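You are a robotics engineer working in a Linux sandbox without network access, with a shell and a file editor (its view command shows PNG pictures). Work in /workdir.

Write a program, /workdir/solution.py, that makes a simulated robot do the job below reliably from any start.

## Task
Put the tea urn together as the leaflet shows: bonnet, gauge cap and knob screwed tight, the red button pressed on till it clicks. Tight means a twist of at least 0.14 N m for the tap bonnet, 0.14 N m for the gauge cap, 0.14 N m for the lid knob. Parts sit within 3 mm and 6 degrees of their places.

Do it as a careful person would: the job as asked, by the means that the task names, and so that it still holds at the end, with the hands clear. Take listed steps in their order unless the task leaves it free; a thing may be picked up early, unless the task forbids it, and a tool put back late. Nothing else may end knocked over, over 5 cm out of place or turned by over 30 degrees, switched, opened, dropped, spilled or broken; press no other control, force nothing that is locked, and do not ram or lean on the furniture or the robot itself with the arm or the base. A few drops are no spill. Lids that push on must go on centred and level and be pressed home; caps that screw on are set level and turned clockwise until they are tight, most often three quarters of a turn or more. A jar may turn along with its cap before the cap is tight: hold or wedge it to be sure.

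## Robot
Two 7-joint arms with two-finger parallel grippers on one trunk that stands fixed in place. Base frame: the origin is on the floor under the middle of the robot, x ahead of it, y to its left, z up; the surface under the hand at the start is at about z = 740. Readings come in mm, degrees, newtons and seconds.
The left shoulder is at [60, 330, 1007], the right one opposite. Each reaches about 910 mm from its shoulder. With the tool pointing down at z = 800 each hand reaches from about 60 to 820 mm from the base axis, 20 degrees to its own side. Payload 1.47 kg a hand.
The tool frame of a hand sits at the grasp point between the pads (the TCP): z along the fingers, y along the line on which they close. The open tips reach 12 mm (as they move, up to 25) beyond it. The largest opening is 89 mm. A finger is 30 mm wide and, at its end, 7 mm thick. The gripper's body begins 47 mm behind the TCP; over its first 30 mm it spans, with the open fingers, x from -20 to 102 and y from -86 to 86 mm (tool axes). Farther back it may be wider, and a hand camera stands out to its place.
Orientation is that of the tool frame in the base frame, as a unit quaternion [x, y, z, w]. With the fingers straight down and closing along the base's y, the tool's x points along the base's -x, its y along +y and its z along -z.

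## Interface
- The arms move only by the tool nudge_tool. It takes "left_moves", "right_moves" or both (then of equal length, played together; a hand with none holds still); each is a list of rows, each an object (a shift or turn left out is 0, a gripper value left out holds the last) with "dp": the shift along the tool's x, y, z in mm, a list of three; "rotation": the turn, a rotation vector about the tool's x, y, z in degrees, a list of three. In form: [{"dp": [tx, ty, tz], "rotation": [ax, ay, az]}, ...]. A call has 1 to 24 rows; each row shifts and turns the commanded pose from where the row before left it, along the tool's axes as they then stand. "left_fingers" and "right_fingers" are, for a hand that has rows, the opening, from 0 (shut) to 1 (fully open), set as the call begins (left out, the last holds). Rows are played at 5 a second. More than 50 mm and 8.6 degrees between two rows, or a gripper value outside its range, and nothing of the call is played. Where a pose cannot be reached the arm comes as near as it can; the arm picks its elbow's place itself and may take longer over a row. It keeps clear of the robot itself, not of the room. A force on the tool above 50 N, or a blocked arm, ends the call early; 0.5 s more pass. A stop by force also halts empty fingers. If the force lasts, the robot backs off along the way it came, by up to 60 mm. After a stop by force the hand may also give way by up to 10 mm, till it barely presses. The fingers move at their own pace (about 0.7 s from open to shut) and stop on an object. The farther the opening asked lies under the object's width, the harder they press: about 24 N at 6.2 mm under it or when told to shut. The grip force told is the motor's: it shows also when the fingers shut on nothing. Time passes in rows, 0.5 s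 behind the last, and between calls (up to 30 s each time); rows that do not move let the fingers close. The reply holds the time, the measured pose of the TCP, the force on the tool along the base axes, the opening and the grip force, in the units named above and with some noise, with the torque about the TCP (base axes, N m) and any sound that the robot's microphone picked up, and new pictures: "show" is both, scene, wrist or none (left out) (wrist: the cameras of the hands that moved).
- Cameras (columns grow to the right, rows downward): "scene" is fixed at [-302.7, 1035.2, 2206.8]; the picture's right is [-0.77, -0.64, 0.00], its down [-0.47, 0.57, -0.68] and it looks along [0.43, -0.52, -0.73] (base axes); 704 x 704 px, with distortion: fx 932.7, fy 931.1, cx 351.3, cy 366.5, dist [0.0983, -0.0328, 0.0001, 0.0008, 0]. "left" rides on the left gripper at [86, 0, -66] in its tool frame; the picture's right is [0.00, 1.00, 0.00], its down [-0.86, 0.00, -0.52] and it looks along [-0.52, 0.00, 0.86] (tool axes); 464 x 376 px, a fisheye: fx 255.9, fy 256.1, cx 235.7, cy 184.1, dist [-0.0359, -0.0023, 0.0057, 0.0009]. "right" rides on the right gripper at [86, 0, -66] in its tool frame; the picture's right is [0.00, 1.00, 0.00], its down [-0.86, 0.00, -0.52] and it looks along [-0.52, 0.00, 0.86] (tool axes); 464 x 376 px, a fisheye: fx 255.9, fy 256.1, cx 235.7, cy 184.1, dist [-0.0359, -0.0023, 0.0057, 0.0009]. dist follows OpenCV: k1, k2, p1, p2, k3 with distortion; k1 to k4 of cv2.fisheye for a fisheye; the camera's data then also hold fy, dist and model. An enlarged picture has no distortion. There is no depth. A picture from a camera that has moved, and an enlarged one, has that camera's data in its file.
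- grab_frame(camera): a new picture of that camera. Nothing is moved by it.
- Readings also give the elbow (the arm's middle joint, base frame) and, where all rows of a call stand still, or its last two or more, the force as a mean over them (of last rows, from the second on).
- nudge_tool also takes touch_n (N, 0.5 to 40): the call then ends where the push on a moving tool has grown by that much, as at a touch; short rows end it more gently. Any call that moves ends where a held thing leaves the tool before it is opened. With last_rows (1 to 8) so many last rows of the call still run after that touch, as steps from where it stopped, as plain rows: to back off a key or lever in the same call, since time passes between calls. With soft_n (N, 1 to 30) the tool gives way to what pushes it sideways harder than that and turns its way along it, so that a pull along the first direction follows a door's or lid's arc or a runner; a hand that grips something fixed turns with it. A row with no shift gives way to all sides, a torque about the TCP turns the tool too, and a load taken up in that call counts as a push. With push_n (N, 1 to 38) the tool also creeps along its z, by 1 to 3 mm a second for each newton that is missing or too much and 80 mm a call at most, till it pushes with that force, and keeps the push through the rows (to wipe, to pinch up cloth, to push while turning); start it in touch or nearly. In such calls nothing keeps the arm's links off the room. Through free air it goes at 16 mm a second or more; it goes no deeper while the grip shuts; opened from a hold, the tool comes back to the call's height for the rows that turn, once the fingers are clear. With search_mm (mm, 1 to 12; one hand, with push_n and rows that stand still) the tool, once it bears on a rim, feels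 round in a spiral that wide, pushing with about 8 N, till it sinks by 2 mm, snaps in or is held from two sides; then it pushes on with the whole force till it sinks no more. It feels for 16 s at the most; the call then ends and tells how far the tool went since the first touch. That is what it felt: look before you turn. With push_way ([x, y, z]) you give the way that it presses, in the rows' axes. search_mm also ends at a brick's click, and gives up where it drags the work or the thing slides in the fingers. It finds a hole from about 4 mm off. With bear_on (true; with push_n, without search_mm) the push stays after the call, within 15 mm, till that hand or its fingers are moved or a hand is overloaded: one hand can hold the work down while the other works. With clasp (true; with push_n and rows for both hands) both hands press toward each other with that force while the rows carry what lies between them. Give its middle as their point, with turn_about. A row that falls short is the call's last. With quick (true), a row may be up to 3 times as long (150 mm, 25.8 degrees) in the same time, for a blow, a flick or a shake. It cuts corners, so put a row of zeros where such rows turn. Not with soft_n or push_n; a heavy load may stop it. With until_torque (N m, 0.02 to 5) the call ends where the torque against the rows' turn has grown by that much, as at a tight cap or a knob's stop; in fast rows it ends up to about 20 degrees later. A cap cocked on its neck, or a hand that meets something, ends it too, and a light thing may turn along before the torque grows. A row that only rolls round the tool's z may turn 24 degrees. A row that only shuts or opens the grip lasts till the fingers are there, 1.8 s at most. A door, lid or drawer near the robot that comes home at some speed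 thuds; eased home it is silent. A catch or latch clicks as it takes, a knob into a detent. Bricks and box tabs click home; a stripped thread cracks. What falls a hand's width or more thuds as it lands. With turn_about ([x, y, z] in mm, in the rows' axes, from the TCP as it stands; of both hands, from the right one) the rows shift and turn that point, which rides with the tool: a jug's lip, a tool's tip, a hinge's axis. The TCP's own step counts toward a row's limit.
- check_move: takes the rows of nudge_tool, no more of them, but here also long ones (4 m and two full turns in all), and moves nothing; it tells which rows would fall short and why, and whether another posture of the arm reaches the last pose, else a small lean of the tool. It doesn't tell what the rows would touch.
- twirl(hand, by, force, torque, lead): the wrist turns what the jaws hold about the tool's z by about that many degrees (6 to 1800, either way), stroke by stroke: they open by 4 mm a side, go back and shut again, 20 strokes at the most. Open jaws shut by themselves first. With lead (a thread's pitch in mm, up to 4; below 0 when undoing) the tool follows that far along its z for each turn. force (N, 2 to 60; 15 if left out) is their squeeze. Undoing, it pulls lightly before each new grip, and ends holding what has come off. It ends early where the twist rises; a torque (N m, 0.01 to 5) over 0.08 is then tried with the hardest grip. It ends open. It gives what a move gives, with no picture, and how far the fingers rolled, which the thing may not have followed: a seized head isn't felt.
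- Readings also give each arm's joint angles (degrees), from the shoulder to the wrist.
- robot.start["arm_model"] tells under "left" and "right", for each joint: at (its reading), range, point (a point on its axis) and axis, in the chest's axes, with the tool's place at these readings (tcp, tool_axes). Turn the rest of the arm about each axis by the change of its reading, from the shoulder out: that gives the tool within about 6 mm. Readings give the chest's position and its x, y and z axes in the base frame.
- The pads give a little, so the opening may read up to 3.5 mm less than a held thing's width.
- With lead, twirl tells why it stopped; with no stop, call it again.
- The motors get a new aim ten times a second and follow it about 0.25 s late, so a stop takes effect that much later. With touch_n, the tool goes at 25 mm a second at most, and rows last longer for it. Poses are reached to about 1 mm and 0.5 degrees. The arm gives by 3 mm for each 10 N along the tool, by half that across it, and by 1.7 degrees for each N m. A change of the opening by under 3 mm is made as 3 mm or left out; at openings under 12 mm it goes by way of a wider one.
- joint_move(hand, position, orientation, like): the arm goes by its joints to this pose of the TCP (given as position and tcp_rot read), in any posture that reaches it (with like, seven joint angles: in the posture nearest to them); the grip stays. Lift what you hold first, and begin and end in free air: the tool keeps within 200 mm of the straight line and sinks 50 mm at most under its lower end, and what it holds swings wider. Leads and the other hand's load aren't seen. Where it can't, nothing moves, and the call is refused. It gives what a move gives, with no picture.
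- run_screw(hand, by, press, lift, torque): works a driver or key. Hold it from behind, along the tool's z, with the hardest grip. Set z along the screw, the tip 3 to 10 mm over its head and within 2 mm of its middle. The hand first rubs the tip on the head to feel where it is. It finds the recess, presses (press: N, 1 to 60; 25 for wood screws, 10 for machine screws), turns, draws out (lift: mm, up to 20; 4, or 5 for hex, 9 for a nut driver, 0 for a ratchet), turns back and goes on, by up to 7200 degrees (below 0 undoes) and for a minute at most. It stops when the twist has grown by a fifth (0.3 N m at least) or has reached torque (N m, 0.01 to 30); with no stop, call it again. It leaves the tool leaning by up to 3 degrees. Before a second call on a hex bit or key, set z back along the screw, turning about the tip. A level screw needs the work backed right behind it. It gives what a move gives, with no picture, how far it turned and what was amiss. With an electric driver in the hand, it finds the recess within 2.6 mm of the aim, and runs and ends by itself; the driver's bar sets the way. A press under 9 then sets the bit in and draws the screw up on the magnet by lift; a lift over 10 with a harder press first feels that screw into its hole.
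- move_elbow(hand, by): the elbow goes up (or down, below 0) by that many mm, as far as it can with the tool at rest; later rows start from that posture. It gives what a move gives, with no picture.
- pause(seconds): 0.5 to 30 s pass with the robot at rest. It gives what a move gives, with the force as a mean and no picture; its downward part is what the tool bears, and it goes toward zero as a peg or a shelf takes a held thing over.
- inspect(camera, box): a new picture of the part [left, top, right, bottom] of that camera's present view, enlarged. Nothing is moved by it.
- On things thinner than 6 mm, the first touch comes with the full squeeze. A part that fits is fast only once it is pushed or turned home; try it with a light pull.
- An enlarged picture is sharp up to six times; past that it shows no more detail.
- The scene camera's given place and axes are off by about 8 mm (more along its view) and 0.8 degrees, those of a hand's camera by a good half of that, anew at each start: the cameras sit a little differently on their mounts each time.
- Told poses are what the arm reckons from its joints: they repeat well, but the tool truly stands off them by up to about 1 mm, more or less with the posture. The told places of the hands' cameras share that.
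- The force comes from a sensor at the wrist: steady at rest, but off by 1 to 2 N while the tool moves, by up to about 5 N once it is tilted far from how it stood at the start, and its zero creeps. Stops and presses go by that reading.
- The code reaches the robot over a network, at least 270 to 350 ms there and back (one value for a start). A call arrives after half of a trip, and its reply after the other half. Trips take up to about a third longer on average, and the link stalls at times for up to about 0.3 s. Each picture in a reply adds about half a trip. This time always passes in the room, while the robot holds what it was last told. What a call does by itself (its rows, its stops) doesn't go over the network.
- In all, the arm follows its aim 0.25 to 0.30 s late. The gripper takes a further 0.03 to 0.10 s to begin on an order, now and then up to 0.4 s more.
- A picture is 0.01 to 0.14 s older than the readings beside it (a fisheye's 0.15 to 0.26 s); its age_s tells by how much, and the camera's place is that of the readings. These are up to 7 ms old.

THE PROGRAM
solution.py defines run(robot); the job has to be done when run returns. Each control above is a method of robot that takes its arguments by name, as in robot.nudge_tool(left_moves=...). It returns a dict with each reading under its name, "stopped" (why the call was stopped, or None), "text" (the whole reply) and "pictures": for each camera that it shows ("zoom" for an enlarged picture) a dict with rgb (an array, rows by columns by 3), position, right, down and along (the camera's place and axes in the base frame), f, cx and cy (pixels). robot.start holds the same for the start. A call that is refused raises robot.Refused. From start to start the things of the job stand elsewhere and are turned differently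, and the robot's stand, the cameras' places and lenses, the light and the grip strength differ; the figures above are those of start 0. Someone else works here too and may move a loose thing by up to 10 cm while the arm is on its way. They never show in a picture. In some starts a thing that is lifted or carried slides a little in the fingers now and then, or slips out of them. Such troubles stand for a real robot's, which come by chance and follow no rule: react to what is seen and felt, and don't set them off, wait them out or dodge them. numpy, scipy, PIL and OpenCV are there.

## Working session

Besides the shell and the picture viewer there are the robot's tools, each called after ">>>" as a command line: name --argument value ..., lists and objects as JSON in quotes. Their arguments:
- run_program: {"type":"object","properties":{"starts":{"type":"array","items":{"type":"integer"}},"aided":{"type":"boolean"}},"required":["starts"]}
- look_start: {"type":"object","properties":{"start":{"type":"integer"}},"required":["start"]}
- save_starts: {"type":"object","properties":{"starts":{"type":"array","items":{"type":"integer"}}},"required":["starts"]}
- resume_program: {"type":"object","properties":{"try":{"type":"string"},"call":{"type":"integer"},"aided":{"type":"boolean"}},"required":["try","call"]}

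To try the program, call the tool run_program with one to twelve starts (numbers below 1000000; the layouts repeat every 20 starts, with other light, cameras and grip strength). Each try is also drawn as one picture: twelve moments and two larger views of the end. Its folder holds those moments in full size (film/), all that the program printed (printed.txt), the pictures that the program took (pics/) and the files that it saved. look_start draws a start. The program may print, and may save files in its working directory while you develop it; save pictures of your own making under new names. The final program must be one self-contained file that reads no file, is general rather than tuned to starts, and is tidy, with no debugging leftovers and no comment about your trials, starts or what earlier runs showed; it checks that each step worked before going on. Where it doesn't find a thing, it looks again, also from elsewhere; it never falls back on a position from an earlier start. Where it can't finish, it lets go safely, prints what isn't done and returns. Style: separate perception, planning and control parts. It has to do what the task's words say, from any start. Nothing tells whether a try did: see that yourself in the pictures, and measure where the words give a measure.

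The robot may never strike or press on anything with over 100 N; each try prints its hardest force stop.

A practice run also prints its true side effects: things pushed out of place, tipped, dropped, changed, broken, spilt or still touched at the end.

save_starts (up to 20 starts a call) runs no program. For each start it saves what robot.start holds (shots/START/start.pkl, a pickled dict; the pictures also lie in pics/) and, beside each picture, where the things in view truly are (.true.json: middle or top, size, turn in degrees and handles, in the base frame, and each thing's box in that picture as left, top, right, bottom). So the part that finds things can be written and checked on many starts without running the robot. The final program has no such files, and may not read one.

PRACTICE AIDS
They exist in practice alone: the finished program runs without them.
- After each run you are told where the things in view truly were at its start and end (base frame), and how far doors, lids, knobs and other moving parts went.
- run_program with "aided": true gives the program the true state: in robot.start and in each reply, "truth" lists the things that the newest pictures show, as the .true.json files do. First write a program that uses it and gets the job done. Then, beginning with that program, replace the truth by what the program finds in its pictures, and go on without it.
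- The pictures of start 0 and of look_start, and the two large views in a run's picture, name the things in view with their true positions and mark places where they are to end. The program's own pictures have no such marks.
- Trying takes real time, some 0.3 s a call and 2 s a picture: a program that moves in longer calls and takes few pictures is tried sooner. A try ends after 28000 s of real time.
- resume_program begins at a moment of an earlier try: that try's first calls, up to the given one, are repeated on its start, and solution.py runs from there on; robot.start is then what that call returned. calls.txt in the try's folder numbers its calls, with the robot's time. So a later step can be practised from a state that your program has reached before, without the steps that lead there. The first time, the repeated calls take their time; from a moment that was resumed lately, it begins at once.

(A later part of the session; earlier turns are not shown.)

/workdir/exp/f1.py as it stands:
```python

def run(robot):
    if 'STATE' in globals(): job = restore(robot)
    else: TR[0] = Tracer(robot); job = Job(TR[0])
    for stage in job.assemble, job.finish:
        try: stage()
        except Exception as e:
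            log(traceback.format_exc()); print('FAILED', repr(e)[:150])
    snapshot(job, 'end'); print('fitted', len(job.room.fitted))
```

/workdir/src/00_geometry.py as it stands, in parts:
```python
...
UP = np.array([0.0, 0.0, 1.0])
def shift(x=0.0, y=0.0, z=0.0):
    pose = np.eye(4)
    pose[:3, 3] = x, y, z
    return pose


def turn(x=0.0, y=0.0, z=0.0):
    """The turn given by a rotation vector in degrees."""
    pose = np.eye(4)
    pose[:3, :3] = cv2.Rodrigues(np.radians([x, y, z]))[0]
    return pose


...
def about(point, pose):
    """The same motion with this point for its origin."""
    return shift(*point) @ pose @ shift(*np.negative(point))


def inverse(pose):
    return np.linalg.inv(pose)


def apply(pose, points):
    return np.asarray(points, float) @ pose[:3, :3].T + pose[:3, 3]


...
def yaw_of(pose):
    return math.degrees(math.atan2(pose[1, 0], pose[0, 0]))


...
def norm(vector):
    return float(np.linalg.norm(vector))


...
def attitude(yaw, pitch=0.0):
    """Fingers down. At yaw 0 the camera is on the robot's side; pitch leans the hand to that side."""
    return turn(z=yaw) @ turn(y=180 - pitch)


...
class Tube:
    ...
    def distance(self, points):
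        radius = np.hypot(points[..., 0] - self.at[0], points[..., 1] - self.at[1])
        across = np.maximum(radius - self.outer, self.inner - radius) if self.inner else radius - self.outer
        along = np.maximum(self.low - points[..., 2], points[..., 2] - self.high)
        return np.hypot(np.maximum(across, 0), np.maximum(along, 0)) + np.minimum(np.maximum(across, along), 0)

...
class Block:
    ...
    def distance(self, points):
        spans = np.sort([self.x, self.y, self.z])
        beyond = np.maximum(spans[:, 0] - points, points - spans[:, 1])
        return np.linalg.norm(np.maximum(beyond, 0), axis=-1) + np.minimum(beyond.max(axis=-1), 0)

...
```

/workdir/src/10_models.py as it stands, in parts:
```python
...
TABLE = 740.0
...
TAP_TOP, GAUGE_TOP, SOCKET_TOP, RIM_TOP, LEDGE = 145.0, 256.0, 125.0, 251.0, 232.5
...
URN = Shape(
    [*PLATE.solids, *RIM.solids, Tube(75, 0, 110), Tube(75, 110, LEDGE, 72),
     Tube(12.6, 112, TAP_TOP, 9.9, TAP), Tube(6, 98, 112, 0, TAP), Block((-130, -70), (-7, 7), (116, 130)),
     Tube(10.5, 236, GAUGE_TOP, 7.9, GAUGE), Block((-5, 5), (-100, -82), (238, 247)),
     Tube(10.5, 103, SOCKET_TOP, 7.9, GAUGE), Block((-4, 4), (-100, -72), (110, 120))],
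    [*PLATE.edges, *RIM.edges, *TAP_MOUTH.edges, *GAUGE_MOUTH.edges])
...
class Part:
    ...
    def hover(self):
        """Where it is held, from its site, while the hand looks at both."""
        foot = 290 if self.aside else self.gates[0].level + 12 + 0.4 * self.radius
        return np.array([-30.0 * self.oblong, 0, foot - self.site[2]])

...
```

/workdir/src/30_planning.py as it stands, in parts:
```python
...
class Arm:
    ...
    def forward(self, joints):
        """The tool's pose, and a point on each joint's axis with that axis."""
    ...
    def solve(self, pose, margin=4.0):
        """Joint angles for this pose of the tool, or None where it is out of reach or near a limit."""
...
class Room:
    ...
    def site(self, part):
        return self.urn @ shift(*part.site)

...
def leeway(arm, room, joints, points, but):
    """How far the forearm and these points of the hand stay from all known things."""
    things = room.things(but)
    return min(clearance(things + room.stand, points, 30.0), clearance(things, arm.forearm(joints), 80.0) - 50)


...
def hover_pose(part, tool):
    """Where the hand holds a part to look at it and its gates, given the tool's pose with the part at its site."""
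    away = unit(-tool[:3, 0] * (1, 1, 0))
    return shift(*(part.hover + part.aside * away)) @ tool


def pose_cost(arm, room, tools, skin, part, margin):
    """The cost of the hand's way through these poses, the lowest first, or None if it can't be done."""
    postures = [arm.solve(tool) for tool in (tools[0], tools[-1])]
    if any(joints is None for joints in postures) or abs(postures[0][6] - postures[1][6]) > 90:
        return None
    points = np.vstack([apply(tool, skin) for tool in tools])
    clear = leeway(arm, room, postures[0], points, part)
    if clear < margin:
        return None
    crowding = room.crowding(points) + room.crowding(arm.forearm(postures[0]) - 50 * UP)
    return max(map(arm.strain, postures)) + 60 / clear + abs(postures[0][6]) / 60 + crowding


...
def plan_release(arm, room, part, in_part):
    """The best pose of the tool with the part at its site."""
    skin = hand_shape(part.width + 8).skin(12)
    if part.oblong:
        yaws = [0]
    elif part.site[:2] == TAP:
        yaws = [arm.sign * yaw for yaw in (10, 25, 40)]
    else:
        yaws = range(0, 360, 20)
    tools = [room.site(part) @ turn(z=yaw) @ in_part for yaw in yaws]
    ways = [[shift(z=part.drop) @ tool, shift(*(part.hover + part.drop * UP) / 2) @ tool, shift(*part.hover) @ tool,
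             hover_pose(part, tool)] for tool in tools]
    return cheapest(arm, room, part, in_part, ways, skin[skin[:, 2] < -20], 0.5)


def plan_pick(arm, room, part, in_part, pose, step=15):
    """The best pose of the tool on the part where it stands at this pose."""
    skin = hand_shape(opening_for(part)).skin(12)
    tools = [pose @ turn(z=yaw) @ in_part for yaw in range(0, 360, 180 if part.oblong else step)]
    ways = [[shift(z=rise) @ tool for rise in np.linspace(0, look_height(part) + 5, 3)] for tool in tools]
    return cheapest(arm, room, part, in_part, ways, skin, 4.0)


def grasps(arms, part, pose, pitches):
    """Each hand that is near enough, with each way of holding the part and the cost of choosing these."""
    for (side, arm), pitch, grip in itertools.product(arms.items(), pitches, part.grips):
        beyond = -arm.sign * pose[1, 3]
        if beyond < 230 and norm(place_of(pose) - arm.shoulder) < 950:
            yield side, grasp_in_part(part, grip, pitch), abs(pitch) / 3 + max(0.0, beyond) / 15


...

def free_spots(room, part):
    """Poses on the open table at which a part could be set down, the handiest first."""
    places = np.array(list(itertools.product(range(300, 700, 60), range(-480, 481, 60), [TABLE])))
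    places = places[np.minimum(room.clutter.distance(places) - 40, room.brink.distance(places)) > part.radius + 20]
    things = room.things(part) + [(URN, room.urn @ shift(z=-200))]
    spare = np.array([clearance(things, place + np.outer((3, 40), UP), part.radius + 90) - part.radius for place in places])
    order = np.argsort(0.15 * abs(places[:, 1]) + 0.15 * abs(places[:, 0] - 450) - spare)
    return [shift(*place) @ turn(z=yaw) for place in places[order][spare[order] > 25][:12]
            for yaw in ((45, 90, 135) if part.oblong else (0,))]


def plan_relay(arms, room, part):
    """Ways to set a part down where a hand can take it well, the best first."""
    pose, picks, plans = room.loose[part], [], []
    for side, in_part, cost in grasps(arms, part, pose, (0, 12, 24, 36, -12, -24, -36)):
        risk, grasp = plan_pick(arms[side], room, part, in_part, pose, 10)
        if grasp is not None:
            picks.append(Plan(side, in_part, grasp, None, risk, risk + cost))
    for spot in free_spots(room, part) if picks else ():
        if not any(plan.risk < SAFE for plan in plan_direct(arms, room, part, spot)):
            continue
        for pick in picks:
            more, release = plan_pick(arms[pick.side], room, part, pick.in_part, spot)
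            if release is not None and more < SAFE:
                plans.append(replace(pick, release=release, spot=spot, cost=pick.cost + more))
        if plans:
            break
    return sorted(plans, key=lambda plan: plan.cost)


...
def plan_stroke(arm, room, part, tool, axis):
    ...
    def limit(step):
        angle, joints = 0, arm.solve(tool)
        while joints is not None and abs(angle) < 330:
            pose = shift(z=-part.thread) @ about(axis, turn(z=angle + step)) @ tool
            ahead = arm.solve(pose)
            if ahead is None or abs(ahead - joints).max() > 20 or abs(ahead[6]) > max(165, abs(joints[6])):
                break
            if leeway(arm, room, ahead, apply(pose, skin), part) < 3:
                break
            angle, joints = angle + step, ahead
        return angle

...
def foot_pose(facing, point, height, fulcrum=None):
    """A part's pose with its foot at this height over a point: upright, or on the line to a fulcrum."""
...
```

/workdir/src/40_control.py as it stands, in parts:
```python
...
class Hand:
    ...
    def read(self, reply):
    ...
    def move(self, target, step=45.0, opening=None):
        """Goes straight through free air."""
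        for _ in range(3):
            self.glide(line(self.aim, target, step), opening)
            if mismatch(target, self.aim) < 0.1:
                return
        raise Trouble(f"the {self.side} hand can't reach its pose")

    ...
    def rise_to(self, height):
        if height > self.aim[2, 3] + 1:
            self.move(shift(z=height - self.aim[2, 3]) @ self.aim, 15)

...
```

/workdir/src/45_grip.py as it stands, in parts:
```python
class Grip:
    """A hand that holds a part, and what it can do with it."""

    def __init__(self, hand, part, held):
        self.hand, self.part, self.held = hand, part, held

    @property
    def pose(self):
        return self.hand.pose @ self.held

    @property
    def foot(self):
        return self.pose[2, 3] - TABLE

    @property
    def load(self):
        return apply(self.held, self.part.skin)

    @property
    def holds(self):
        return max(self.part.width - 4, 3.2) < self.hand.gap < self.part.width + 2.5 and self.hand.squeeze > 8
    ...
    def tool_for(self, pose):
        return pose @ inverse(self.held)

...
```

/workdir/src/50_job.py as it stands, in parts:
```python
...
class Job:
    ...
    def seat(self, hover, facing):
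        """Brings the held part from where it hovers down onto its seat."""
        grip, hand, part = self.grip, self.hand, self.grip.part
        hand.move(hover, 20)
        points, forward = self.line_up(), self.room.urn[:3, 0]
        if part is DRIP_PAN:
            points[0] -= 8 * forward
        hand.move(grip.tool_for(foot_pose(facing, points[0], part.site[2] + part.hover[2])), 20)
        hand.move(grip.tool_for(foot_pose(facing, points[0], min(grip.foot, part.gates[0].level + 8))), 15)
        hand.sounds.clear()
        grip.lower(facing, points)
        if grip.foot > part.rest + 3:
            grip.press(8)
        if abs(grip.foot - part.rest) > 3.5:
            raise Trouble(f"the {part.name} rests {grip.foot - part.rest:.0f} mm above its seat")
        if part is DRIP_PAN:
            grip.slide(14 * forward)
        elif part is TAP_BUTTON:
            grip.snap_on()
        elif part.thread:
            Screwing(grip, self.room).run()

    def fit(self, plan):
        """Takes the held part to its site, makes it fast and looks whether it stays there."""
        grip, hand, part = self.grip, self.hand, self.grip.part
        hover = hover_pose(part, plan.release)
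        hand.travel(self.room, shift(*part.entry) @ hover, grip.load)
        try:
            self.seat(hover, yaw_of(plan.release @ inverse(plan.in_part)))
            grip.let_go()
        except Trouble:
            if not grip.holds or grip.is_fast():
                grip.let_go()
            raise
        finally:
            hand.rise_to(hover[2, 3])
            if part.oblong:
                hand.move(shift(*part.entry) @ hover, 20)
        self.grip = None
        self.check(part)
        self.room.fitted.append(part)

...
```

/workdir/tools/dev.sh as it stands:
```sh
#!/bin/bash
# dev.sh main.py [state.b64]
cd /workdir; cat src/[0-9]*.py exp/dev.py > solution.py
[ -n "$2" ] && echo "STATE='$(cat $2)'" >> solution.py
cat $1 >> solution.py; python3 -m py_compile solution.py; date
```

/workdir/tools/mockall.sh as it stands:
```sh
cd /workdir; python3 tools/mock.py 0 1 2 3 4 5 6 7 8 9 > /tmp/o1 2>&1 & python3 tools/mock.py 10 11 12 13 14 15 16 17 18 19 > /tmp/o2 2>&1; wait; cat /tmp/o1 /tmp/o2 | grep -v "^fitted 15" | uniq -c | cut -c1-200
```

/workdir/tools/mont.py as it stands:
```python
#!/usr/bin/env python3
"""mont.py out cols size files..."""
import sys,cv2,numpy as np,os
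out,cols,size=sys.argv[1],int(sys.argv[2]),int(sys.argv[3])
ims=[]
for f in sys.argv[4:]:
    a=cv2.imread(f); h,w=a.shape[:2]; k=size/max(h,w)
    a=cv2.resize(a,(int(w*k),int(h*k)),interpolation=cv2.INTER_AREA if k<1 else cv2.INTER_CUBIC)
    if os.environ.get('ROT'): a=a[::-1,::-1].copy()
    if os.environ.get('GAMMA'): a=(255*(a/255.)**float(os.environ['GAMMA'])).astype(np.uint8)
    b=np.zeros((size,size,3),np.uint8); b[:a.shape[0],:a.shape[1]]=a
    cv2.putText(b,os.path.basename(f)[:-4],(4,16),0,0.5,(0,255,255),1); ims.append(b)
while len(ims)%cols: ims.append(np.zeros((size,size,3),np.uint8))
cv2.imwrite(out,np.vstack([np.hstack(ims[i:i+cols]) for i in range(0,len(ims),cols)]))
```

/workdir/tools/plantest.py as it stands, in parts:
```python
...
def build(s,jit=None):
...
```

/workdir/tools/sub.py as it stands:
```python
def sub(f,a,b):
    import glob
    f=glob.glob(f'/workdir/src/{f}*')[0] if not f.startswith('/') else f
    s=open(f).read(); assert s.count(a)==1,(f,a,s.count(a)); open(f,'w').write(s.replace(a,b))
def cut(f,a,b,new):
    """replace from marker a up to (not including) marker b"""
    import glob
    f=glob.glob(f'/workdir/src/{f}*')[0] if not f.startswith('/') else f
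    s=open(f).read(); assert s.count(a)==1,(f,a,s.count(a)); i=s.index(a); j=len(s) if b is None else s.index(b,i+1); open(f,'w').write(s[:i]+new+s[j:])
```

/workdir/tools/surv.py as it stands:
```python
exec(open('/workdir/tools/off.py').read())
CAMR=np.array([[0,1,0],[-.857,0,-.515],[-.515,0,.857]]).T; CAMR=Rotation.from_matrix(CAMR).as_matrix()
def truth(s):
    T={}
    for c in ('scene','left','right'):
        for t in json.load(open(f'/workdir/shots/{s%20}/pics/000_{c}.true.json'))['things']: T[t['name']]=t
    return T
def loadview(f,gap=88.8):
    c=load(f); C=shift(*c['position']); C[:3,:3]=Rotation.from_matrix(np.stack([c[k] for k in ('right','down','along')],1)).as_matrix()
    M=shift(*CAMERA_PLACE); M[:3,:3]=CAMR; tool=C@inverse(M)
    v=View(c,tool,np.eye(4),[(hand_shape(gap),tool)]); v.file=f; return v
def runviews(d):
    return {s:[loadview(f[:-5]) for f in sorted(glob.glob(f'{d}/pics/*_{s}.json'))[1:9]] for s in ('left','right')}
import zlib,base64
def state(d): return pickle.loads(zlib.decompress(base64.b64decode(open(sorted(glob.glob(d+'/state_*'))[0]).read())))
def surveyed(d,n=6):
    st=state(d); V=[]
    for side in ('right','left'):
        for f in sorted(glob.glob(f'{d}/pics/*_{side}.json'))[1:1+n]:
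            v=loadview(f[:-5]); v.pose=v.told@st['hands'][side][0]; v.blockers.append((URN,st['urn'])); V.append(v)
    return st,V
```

```bash
cd /workdir && grep -E "^plan (lid knob|white|leaf|water)|window" /tmp/mock2/log.txt /tmp/mock1/log.txt | cut -c1-170; cat > /tmp/t.py <<'EOF'
exec(open('/workdir/tools/plantest.py').read().split("if __name__")[0])
arms,room=build(2); a=arms['right']; print(a.limits.T, a.shoulder)
for z in (1043,1048,1072,1100): print(z,a.solve(shift(560,50,z)@attitude(-90),-10))
arms,room=build(1); a=arms['left']; print(a.shoulder)
for z in (950,1000,1060,1072,1100): print(z,a.solve(shift(610,-50,z)@attitude(90),-10))
for q4 in (40,30,24,20,15,10,5,0,-5):
    t,p,ax=a.forward(np.array([0,0,0,q4,0,0,0.])); print(q4,norm(p[5]-p[1]))
EOF
python3 /tmp/t.py
```

```text
/tmp/mock2/log.txt:   window 40 -50
/tmp/mock2/log.txt:   window 175 -155
/tmp/mock2/log.txt:plan leaf basket left pitch 0 yaw -163 -> 160 risk 2 cost 8 spot None
/tmp/mock2/log.txt:plan white filter disc left pitch 0 yaw -168 -> 160 risk 2 cost 7 spot None
/tmp/mock2/log.txt:plan water spreader left pitch 0 yaw 162 -> 160 risk 2 cost 4 spot None
/tmp/mock2/log.txt:plan lid knob right pitch 12 yaw -173 -> -40 risk 3 cost 11 spot None
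/tmp/mock2/log.txt:   window 60 -45
/tmp/mock1/log.txt:   window 30 -50
/tmp/mock1/log.txt:   window 160 -165
/tmp/mock1/log.txt:plan leaf basket left pitch 0 yaw 164 -> 160 risk 2 cost 7 spot None
/tmp/mock1/log.txt:plan white filter disc left pitch 0 yaw -180 -> 140 risk 2 cost 7 spot None
/tmp/mock1/log.txt:plan water spreader left pitch 0 yaw 163 -> 140 risk 2 cost 7 spot None
/tmp/mock1/log.txt:plan lid knob right pitch 0 yaw -151 -> -160 risk 2 cost 4 spot None
/tmp/mock1/log.txt:   window 170 -155
[[-175. -116. -175.   -3. -175.  -95. -175.]
 [ 175.  118.  175.  181.  175.  178.  175.]] [  60.13 -329.98 1007.  ]
1043 [ 37.21  34.05   0.    57.31  -0.01  88.63 -52.76]
1048 [ 37.21  34.4    0.    55.91  -0.01  89.68 -52.76]
1072 [ 37.21  36.97   0.    47.65  -0.    95.37 -52.76]
1100 [ 37.21  44.7    0.    29.41  -0.   105.86 -52.76]
[  59.87  330.02 1006.9 ]
950 [ 34.65  44.18   0.    55.91  -0.    79.91 -55.36]
1000 [ 34.65  47.07   0.    42.73  -0.    90.19 -55.36]
1060 None
1072 None
1100 None
40 641.6261772168401
30 647.5503923749964
24 648.7569025058251
20 648.5800566733079
15 647.255444430244
10 644.7071726937388
5 640.9401927054726
0 635.9618265797901
-5 629.781756631528
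```

```bash
cd /workdir && python3 - <<'EOF'
import sys; sys.path.insert(0,'/workdir/tools')
from sub import *
sub('10','''    @property
    def entry(self):''','''    @property
    def over(self):
        """How high its foot is as it comes in over its site."""
        return max(self.gates[0].level, RIM_TOP if self.aside else 0) + 11

    @property
    def entry(self):''')
sub('30','''    postures = [arm.solve(tool) for tool in (tools[0], tools[-1])]
    if any(joints is None for joints in postures) or abs(postures[0][6] - postures[1][6]) > 90:
        return None''','''    postures = [arm.solve(tool, 8.0) for tool in (tools[0], *tools[-2:])]
    if any(joints is None or abs(postures[0][6] - joints[6]) > 90 for joints in postures):
        return None''')
sub('30','''    ways = [[shift(z=part.drop) @ tool, shift(*(part.hover + part.drop * UP) / 2) @ tool, shift(*part.hover) @ tool,
             hover_pose(part, tool)] for tool in tools]''','''    ways = [[*(shift(z=rise) @ tool for rise in np.linspace(part.drop, part.over - part.site[2], 3)), hover_pose(part, tool)]
            for tool in tools]''')
sub('30','abs(pitch) / 3 + max(0.0, beyond) / 15','abs(pitch) / (1.5 if part.thread else 3) + max(0.0, beyond) / 15')
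sub('30','''            pose = shift(z=-part.thread) @ about(axis, turn(z=angle + step)) @ tool
            ahead = arm.solve(pose)
            if ahead is None or abs(ahead - joints).max() > 20 or abs(ahead[6]) > max(165, abs(joints[6])):
                break
            if leeway(arm, room, ahead, apply(pose, skin), part) < 3:''','''            pose = about(axis, turn(z=angle + step)) @ tool
            ahead = arm.solve(pose, 12.0)
            if ahead is None or abs(ahead - joints).max() > 20:
                break
            if leeway(arm, room, ahead, apply(shift(z=-part.thread) @ pose, skin), part) < 3:''')
sub('30','angle, joints = 0, arm.solve(tool)\n','angle, joints = 0, arm.solve(tool, 1.0)\n')
sub('50','''        hand.move(grip.tool_for(foot_pose(facing, points[0], part.site[2] + part.hover[2])), 20)
        hand.move(grip.tool_for(foot_pose(facing, points[0], min(grip.foot, part.gates[0].level + 8))), 15)
''','''        hand.move(grip.tool_for(foot_pose(facing, points[0], part.over)), 15)
''')
sub('50','''            hand.rise_to(hover[2, 3])
            if part.oblong:
                hand.move(shift(*part.entry) @ hover, 20)
''','''            hand.rise_to(hand.aim[2, 3] + part.over - grip.foot)
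            if part.oblong:
                hand.move(shift(*part.entry) @ hover, 20)
''')
EOF
cat > /tmp/t.py <<'EOF'
exec(open('/workdir/tools/plantest.py').read().split("if __name__")[0])
s=11
arms,room=build(s); p=DRIP_PAN; print(room.urn[:2,3])
for q,v in room.loose.items(): print(q.name,v[:2,3],round(yaw_of(v)))
pose=room.loose[p]
for side,in_part,cost in grasps(arms,p,pose,(0,12,24,36,-12,-24,-36)):
    print(side,cost,plan_pick(arms[side],room,p,in_part,pose,10)[0])
print([(s[:2,3],round(yaw_of(s))) for s in free_spots(room,p)])
EOF
python3 /tmp/t.py; python3 tools/mont.py view/a.png 3 520 $(ls runs/017_start11/pics/*_left.png | sed -n '2,7p') 
```

```text
[510. -50.]
drip pan [650. 348.] 146
drip grid [495. 234.] -74
tap plunger [ 638. -132.] 73
tap spring [ 524. -494.] 129
tap bonnet [ 359. -240.] -83
red tap button [ 662. -328.] 134
gauge tube [ 608. -481.] -1
gauge cap [ 655. -220.] 177
pump stem [508. 413.] -92
leaf basket [633. 185.] -73
white filter disc [323. 306.] -94
water spreader [458. 119.] 0
sealing ring [ 378. -516.] 135
urn lid [ 481. -279.] -5
lid knob [ 741. -404.] 48
left 0.0 6.352150806434848
left 4.0 10.672313985308172
left 8.0 None
left 12.0 None
left 4.0 7.2275513675312
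left 8.0 23.169086872505975
left 12.0 32.24834719421732
[]
```

View /workdir/view/a.png

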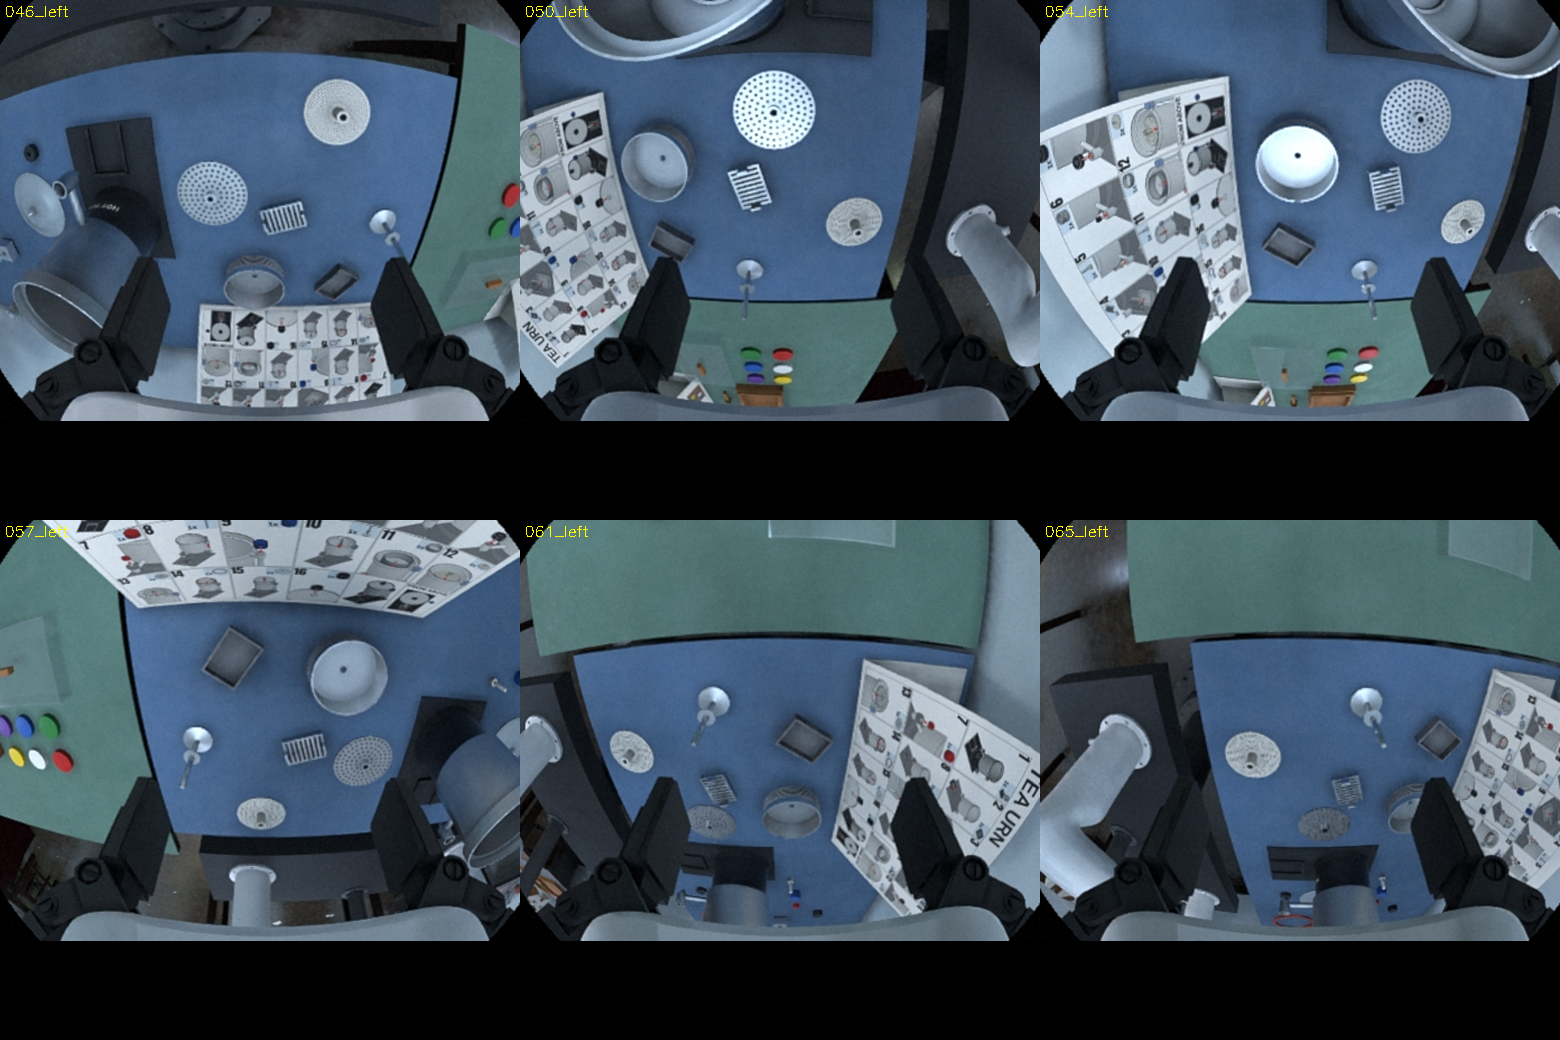

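```bash
cd /workdir && python3 - <<'EOF'
import sys; sys.path.insert(0,'/workdir/tools')
from sub import *
cut('30','def free_spots','def plan_relay','''def free_spots(room, part):
    """Poses on the open table at which a part could be set down, the handiest first."""
    places = np.array(list(itertools.product(range(280, 700, 20), range(-480, 481, 20), [TABLE])))
    places = places[np.minimum(room.clutter.distance(places) - 25, room.brink.distance(places)) > part.radius + 15]
    things = room.things(part) + [(URN, room.urn @ shift(z=-200))]
    gaps = [shape.distance(apply(inverse(pose), places + height * UP)) for shape, pose in things for height in (3, 40)]
    spare = np.minimum(np.min(gaps, axis=0) - part.radius, 90)
    order = np.argsort(0.15 * abs(places[:, 1]) + 0.15 * abs(places[:, 0] - 450) - spare)
    chosen = []
    for place in places[order][spare[order] > 15]:
        if len(chosen) < 14 and all(norm(place - other) > 50 for other in chosen):
            chosen.append(place)
    return [shift(*place) @ turn(z=yaw) for place in chosen for yaw in (range(0, 180, 30) if part.oblong else (0,))]


''')
EOF
tools/dev.sh exp/f1.py; bash tools/mockall.sh; grep -h "^plan" /tmp/mock*/log.txt | awk '{for(i=1;i<=NF;i++) if($i=="risk" && $(i+1)>20) print}'; grep "spot \[" /tmp/mock*/log.txt
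```

```text
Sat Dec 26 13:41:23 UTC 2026
      1 mock 0 done 893 s, 482 calls, cpu 24
      1 UNREACHABLE right [ 467.1 -322.7 1130. ] None
      1 mock 1 done 935 s, 522 calls, cpu 24
      1 mock 2 done 828 s, 456 calls, cpu 16
      1 mock 3 done 932 s, 511 calls, cpu 22
      1 UNREACHABLE right [ 412.4 -339.3 1130. ] None
      1 mock 4 done 820 s, 438 calls, cpu 14
      1 mock 5 done 824 s, 444 calls, cpu 15
      1 mock 6 done 845 s, 460 calls, cpu 16
      1 mock 7 done 860 s, 452 calls, cpu 15
      1 mock 8 done 809 s, 430 calls, cpu 20
      1 mock 9 done 892 s, 478 calls, cpu 17
      1 mock 10 done 852 s, 476 calls, cpu 15
      1 mock 11 done 918 s, 500 calls, cpu 15
      1 mock 12 done 796 s, 425 calls, cpu 14
      1 mock 13 done 892 s, 485 calls, cpu 25
      1 mock 14 done 939 s, 520 calls, cpu 28
      1 mock 15 done 952 s, 539 calls, cpu 30
      1 mock 16 done 821 s, 443 calls, cpu 16
      1 mock 17 done 849 s, 467 calls, cpu 17
      1 mock 18 done 899 s, 473 calls, cpu 16
      1 mock 19 done 865 s, 464 calls, cpu 17
plan red tap button left pitch 10 yaw -113 -> 10 risk 25 cost 33 spot None
plan tap bonnet left pitch 18 yaw -66 -> 25 risk 50 cost 68 spot None
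plan lid knob left pitch 24 yaw -85 -> 60 risk 38 cost 59 spot None
plan water spreader left pitch 12 yaw -103 -> 140 risk 29 cost 35 spot None
plan drip pan left pitch 32 yaw -89 -> 0 risk 50 cost 113 spot None
/tmp/mock1/log.txt:plan white filter disc left pitch 0 yaw 175 -> 165 risk 2 cost 4 spot [620. 180. 740.]
/tmp/mock11/log.txt:plan drip pan left pitch 0 yaw -34 -> -180 risk 6 cost 9 spot [320. 120. 740.]
/tmp/mock13/log.txt:plan drip grid left pitch 0 yaw 102 -> -180 risk 3 cost 6 spot [360. 120. 740.]
/tmp/mock18/log.txt:plan drip grid left pitch 0 yaw 152 -> 0 risk 8 cost 20 spot [ 660. -100.  740.]
/tmp/mock3/log.txt:plan white filter disc left pitch 0 yaw 166 -> 150 risk 2 cost 4 spot [420. 120. 740.]
/tmp/mock9/log.txt:plan drip pan left pitch 24 yaw 4 -> 0 risk 8 cost 26 spot [560. 480. 740.]
```

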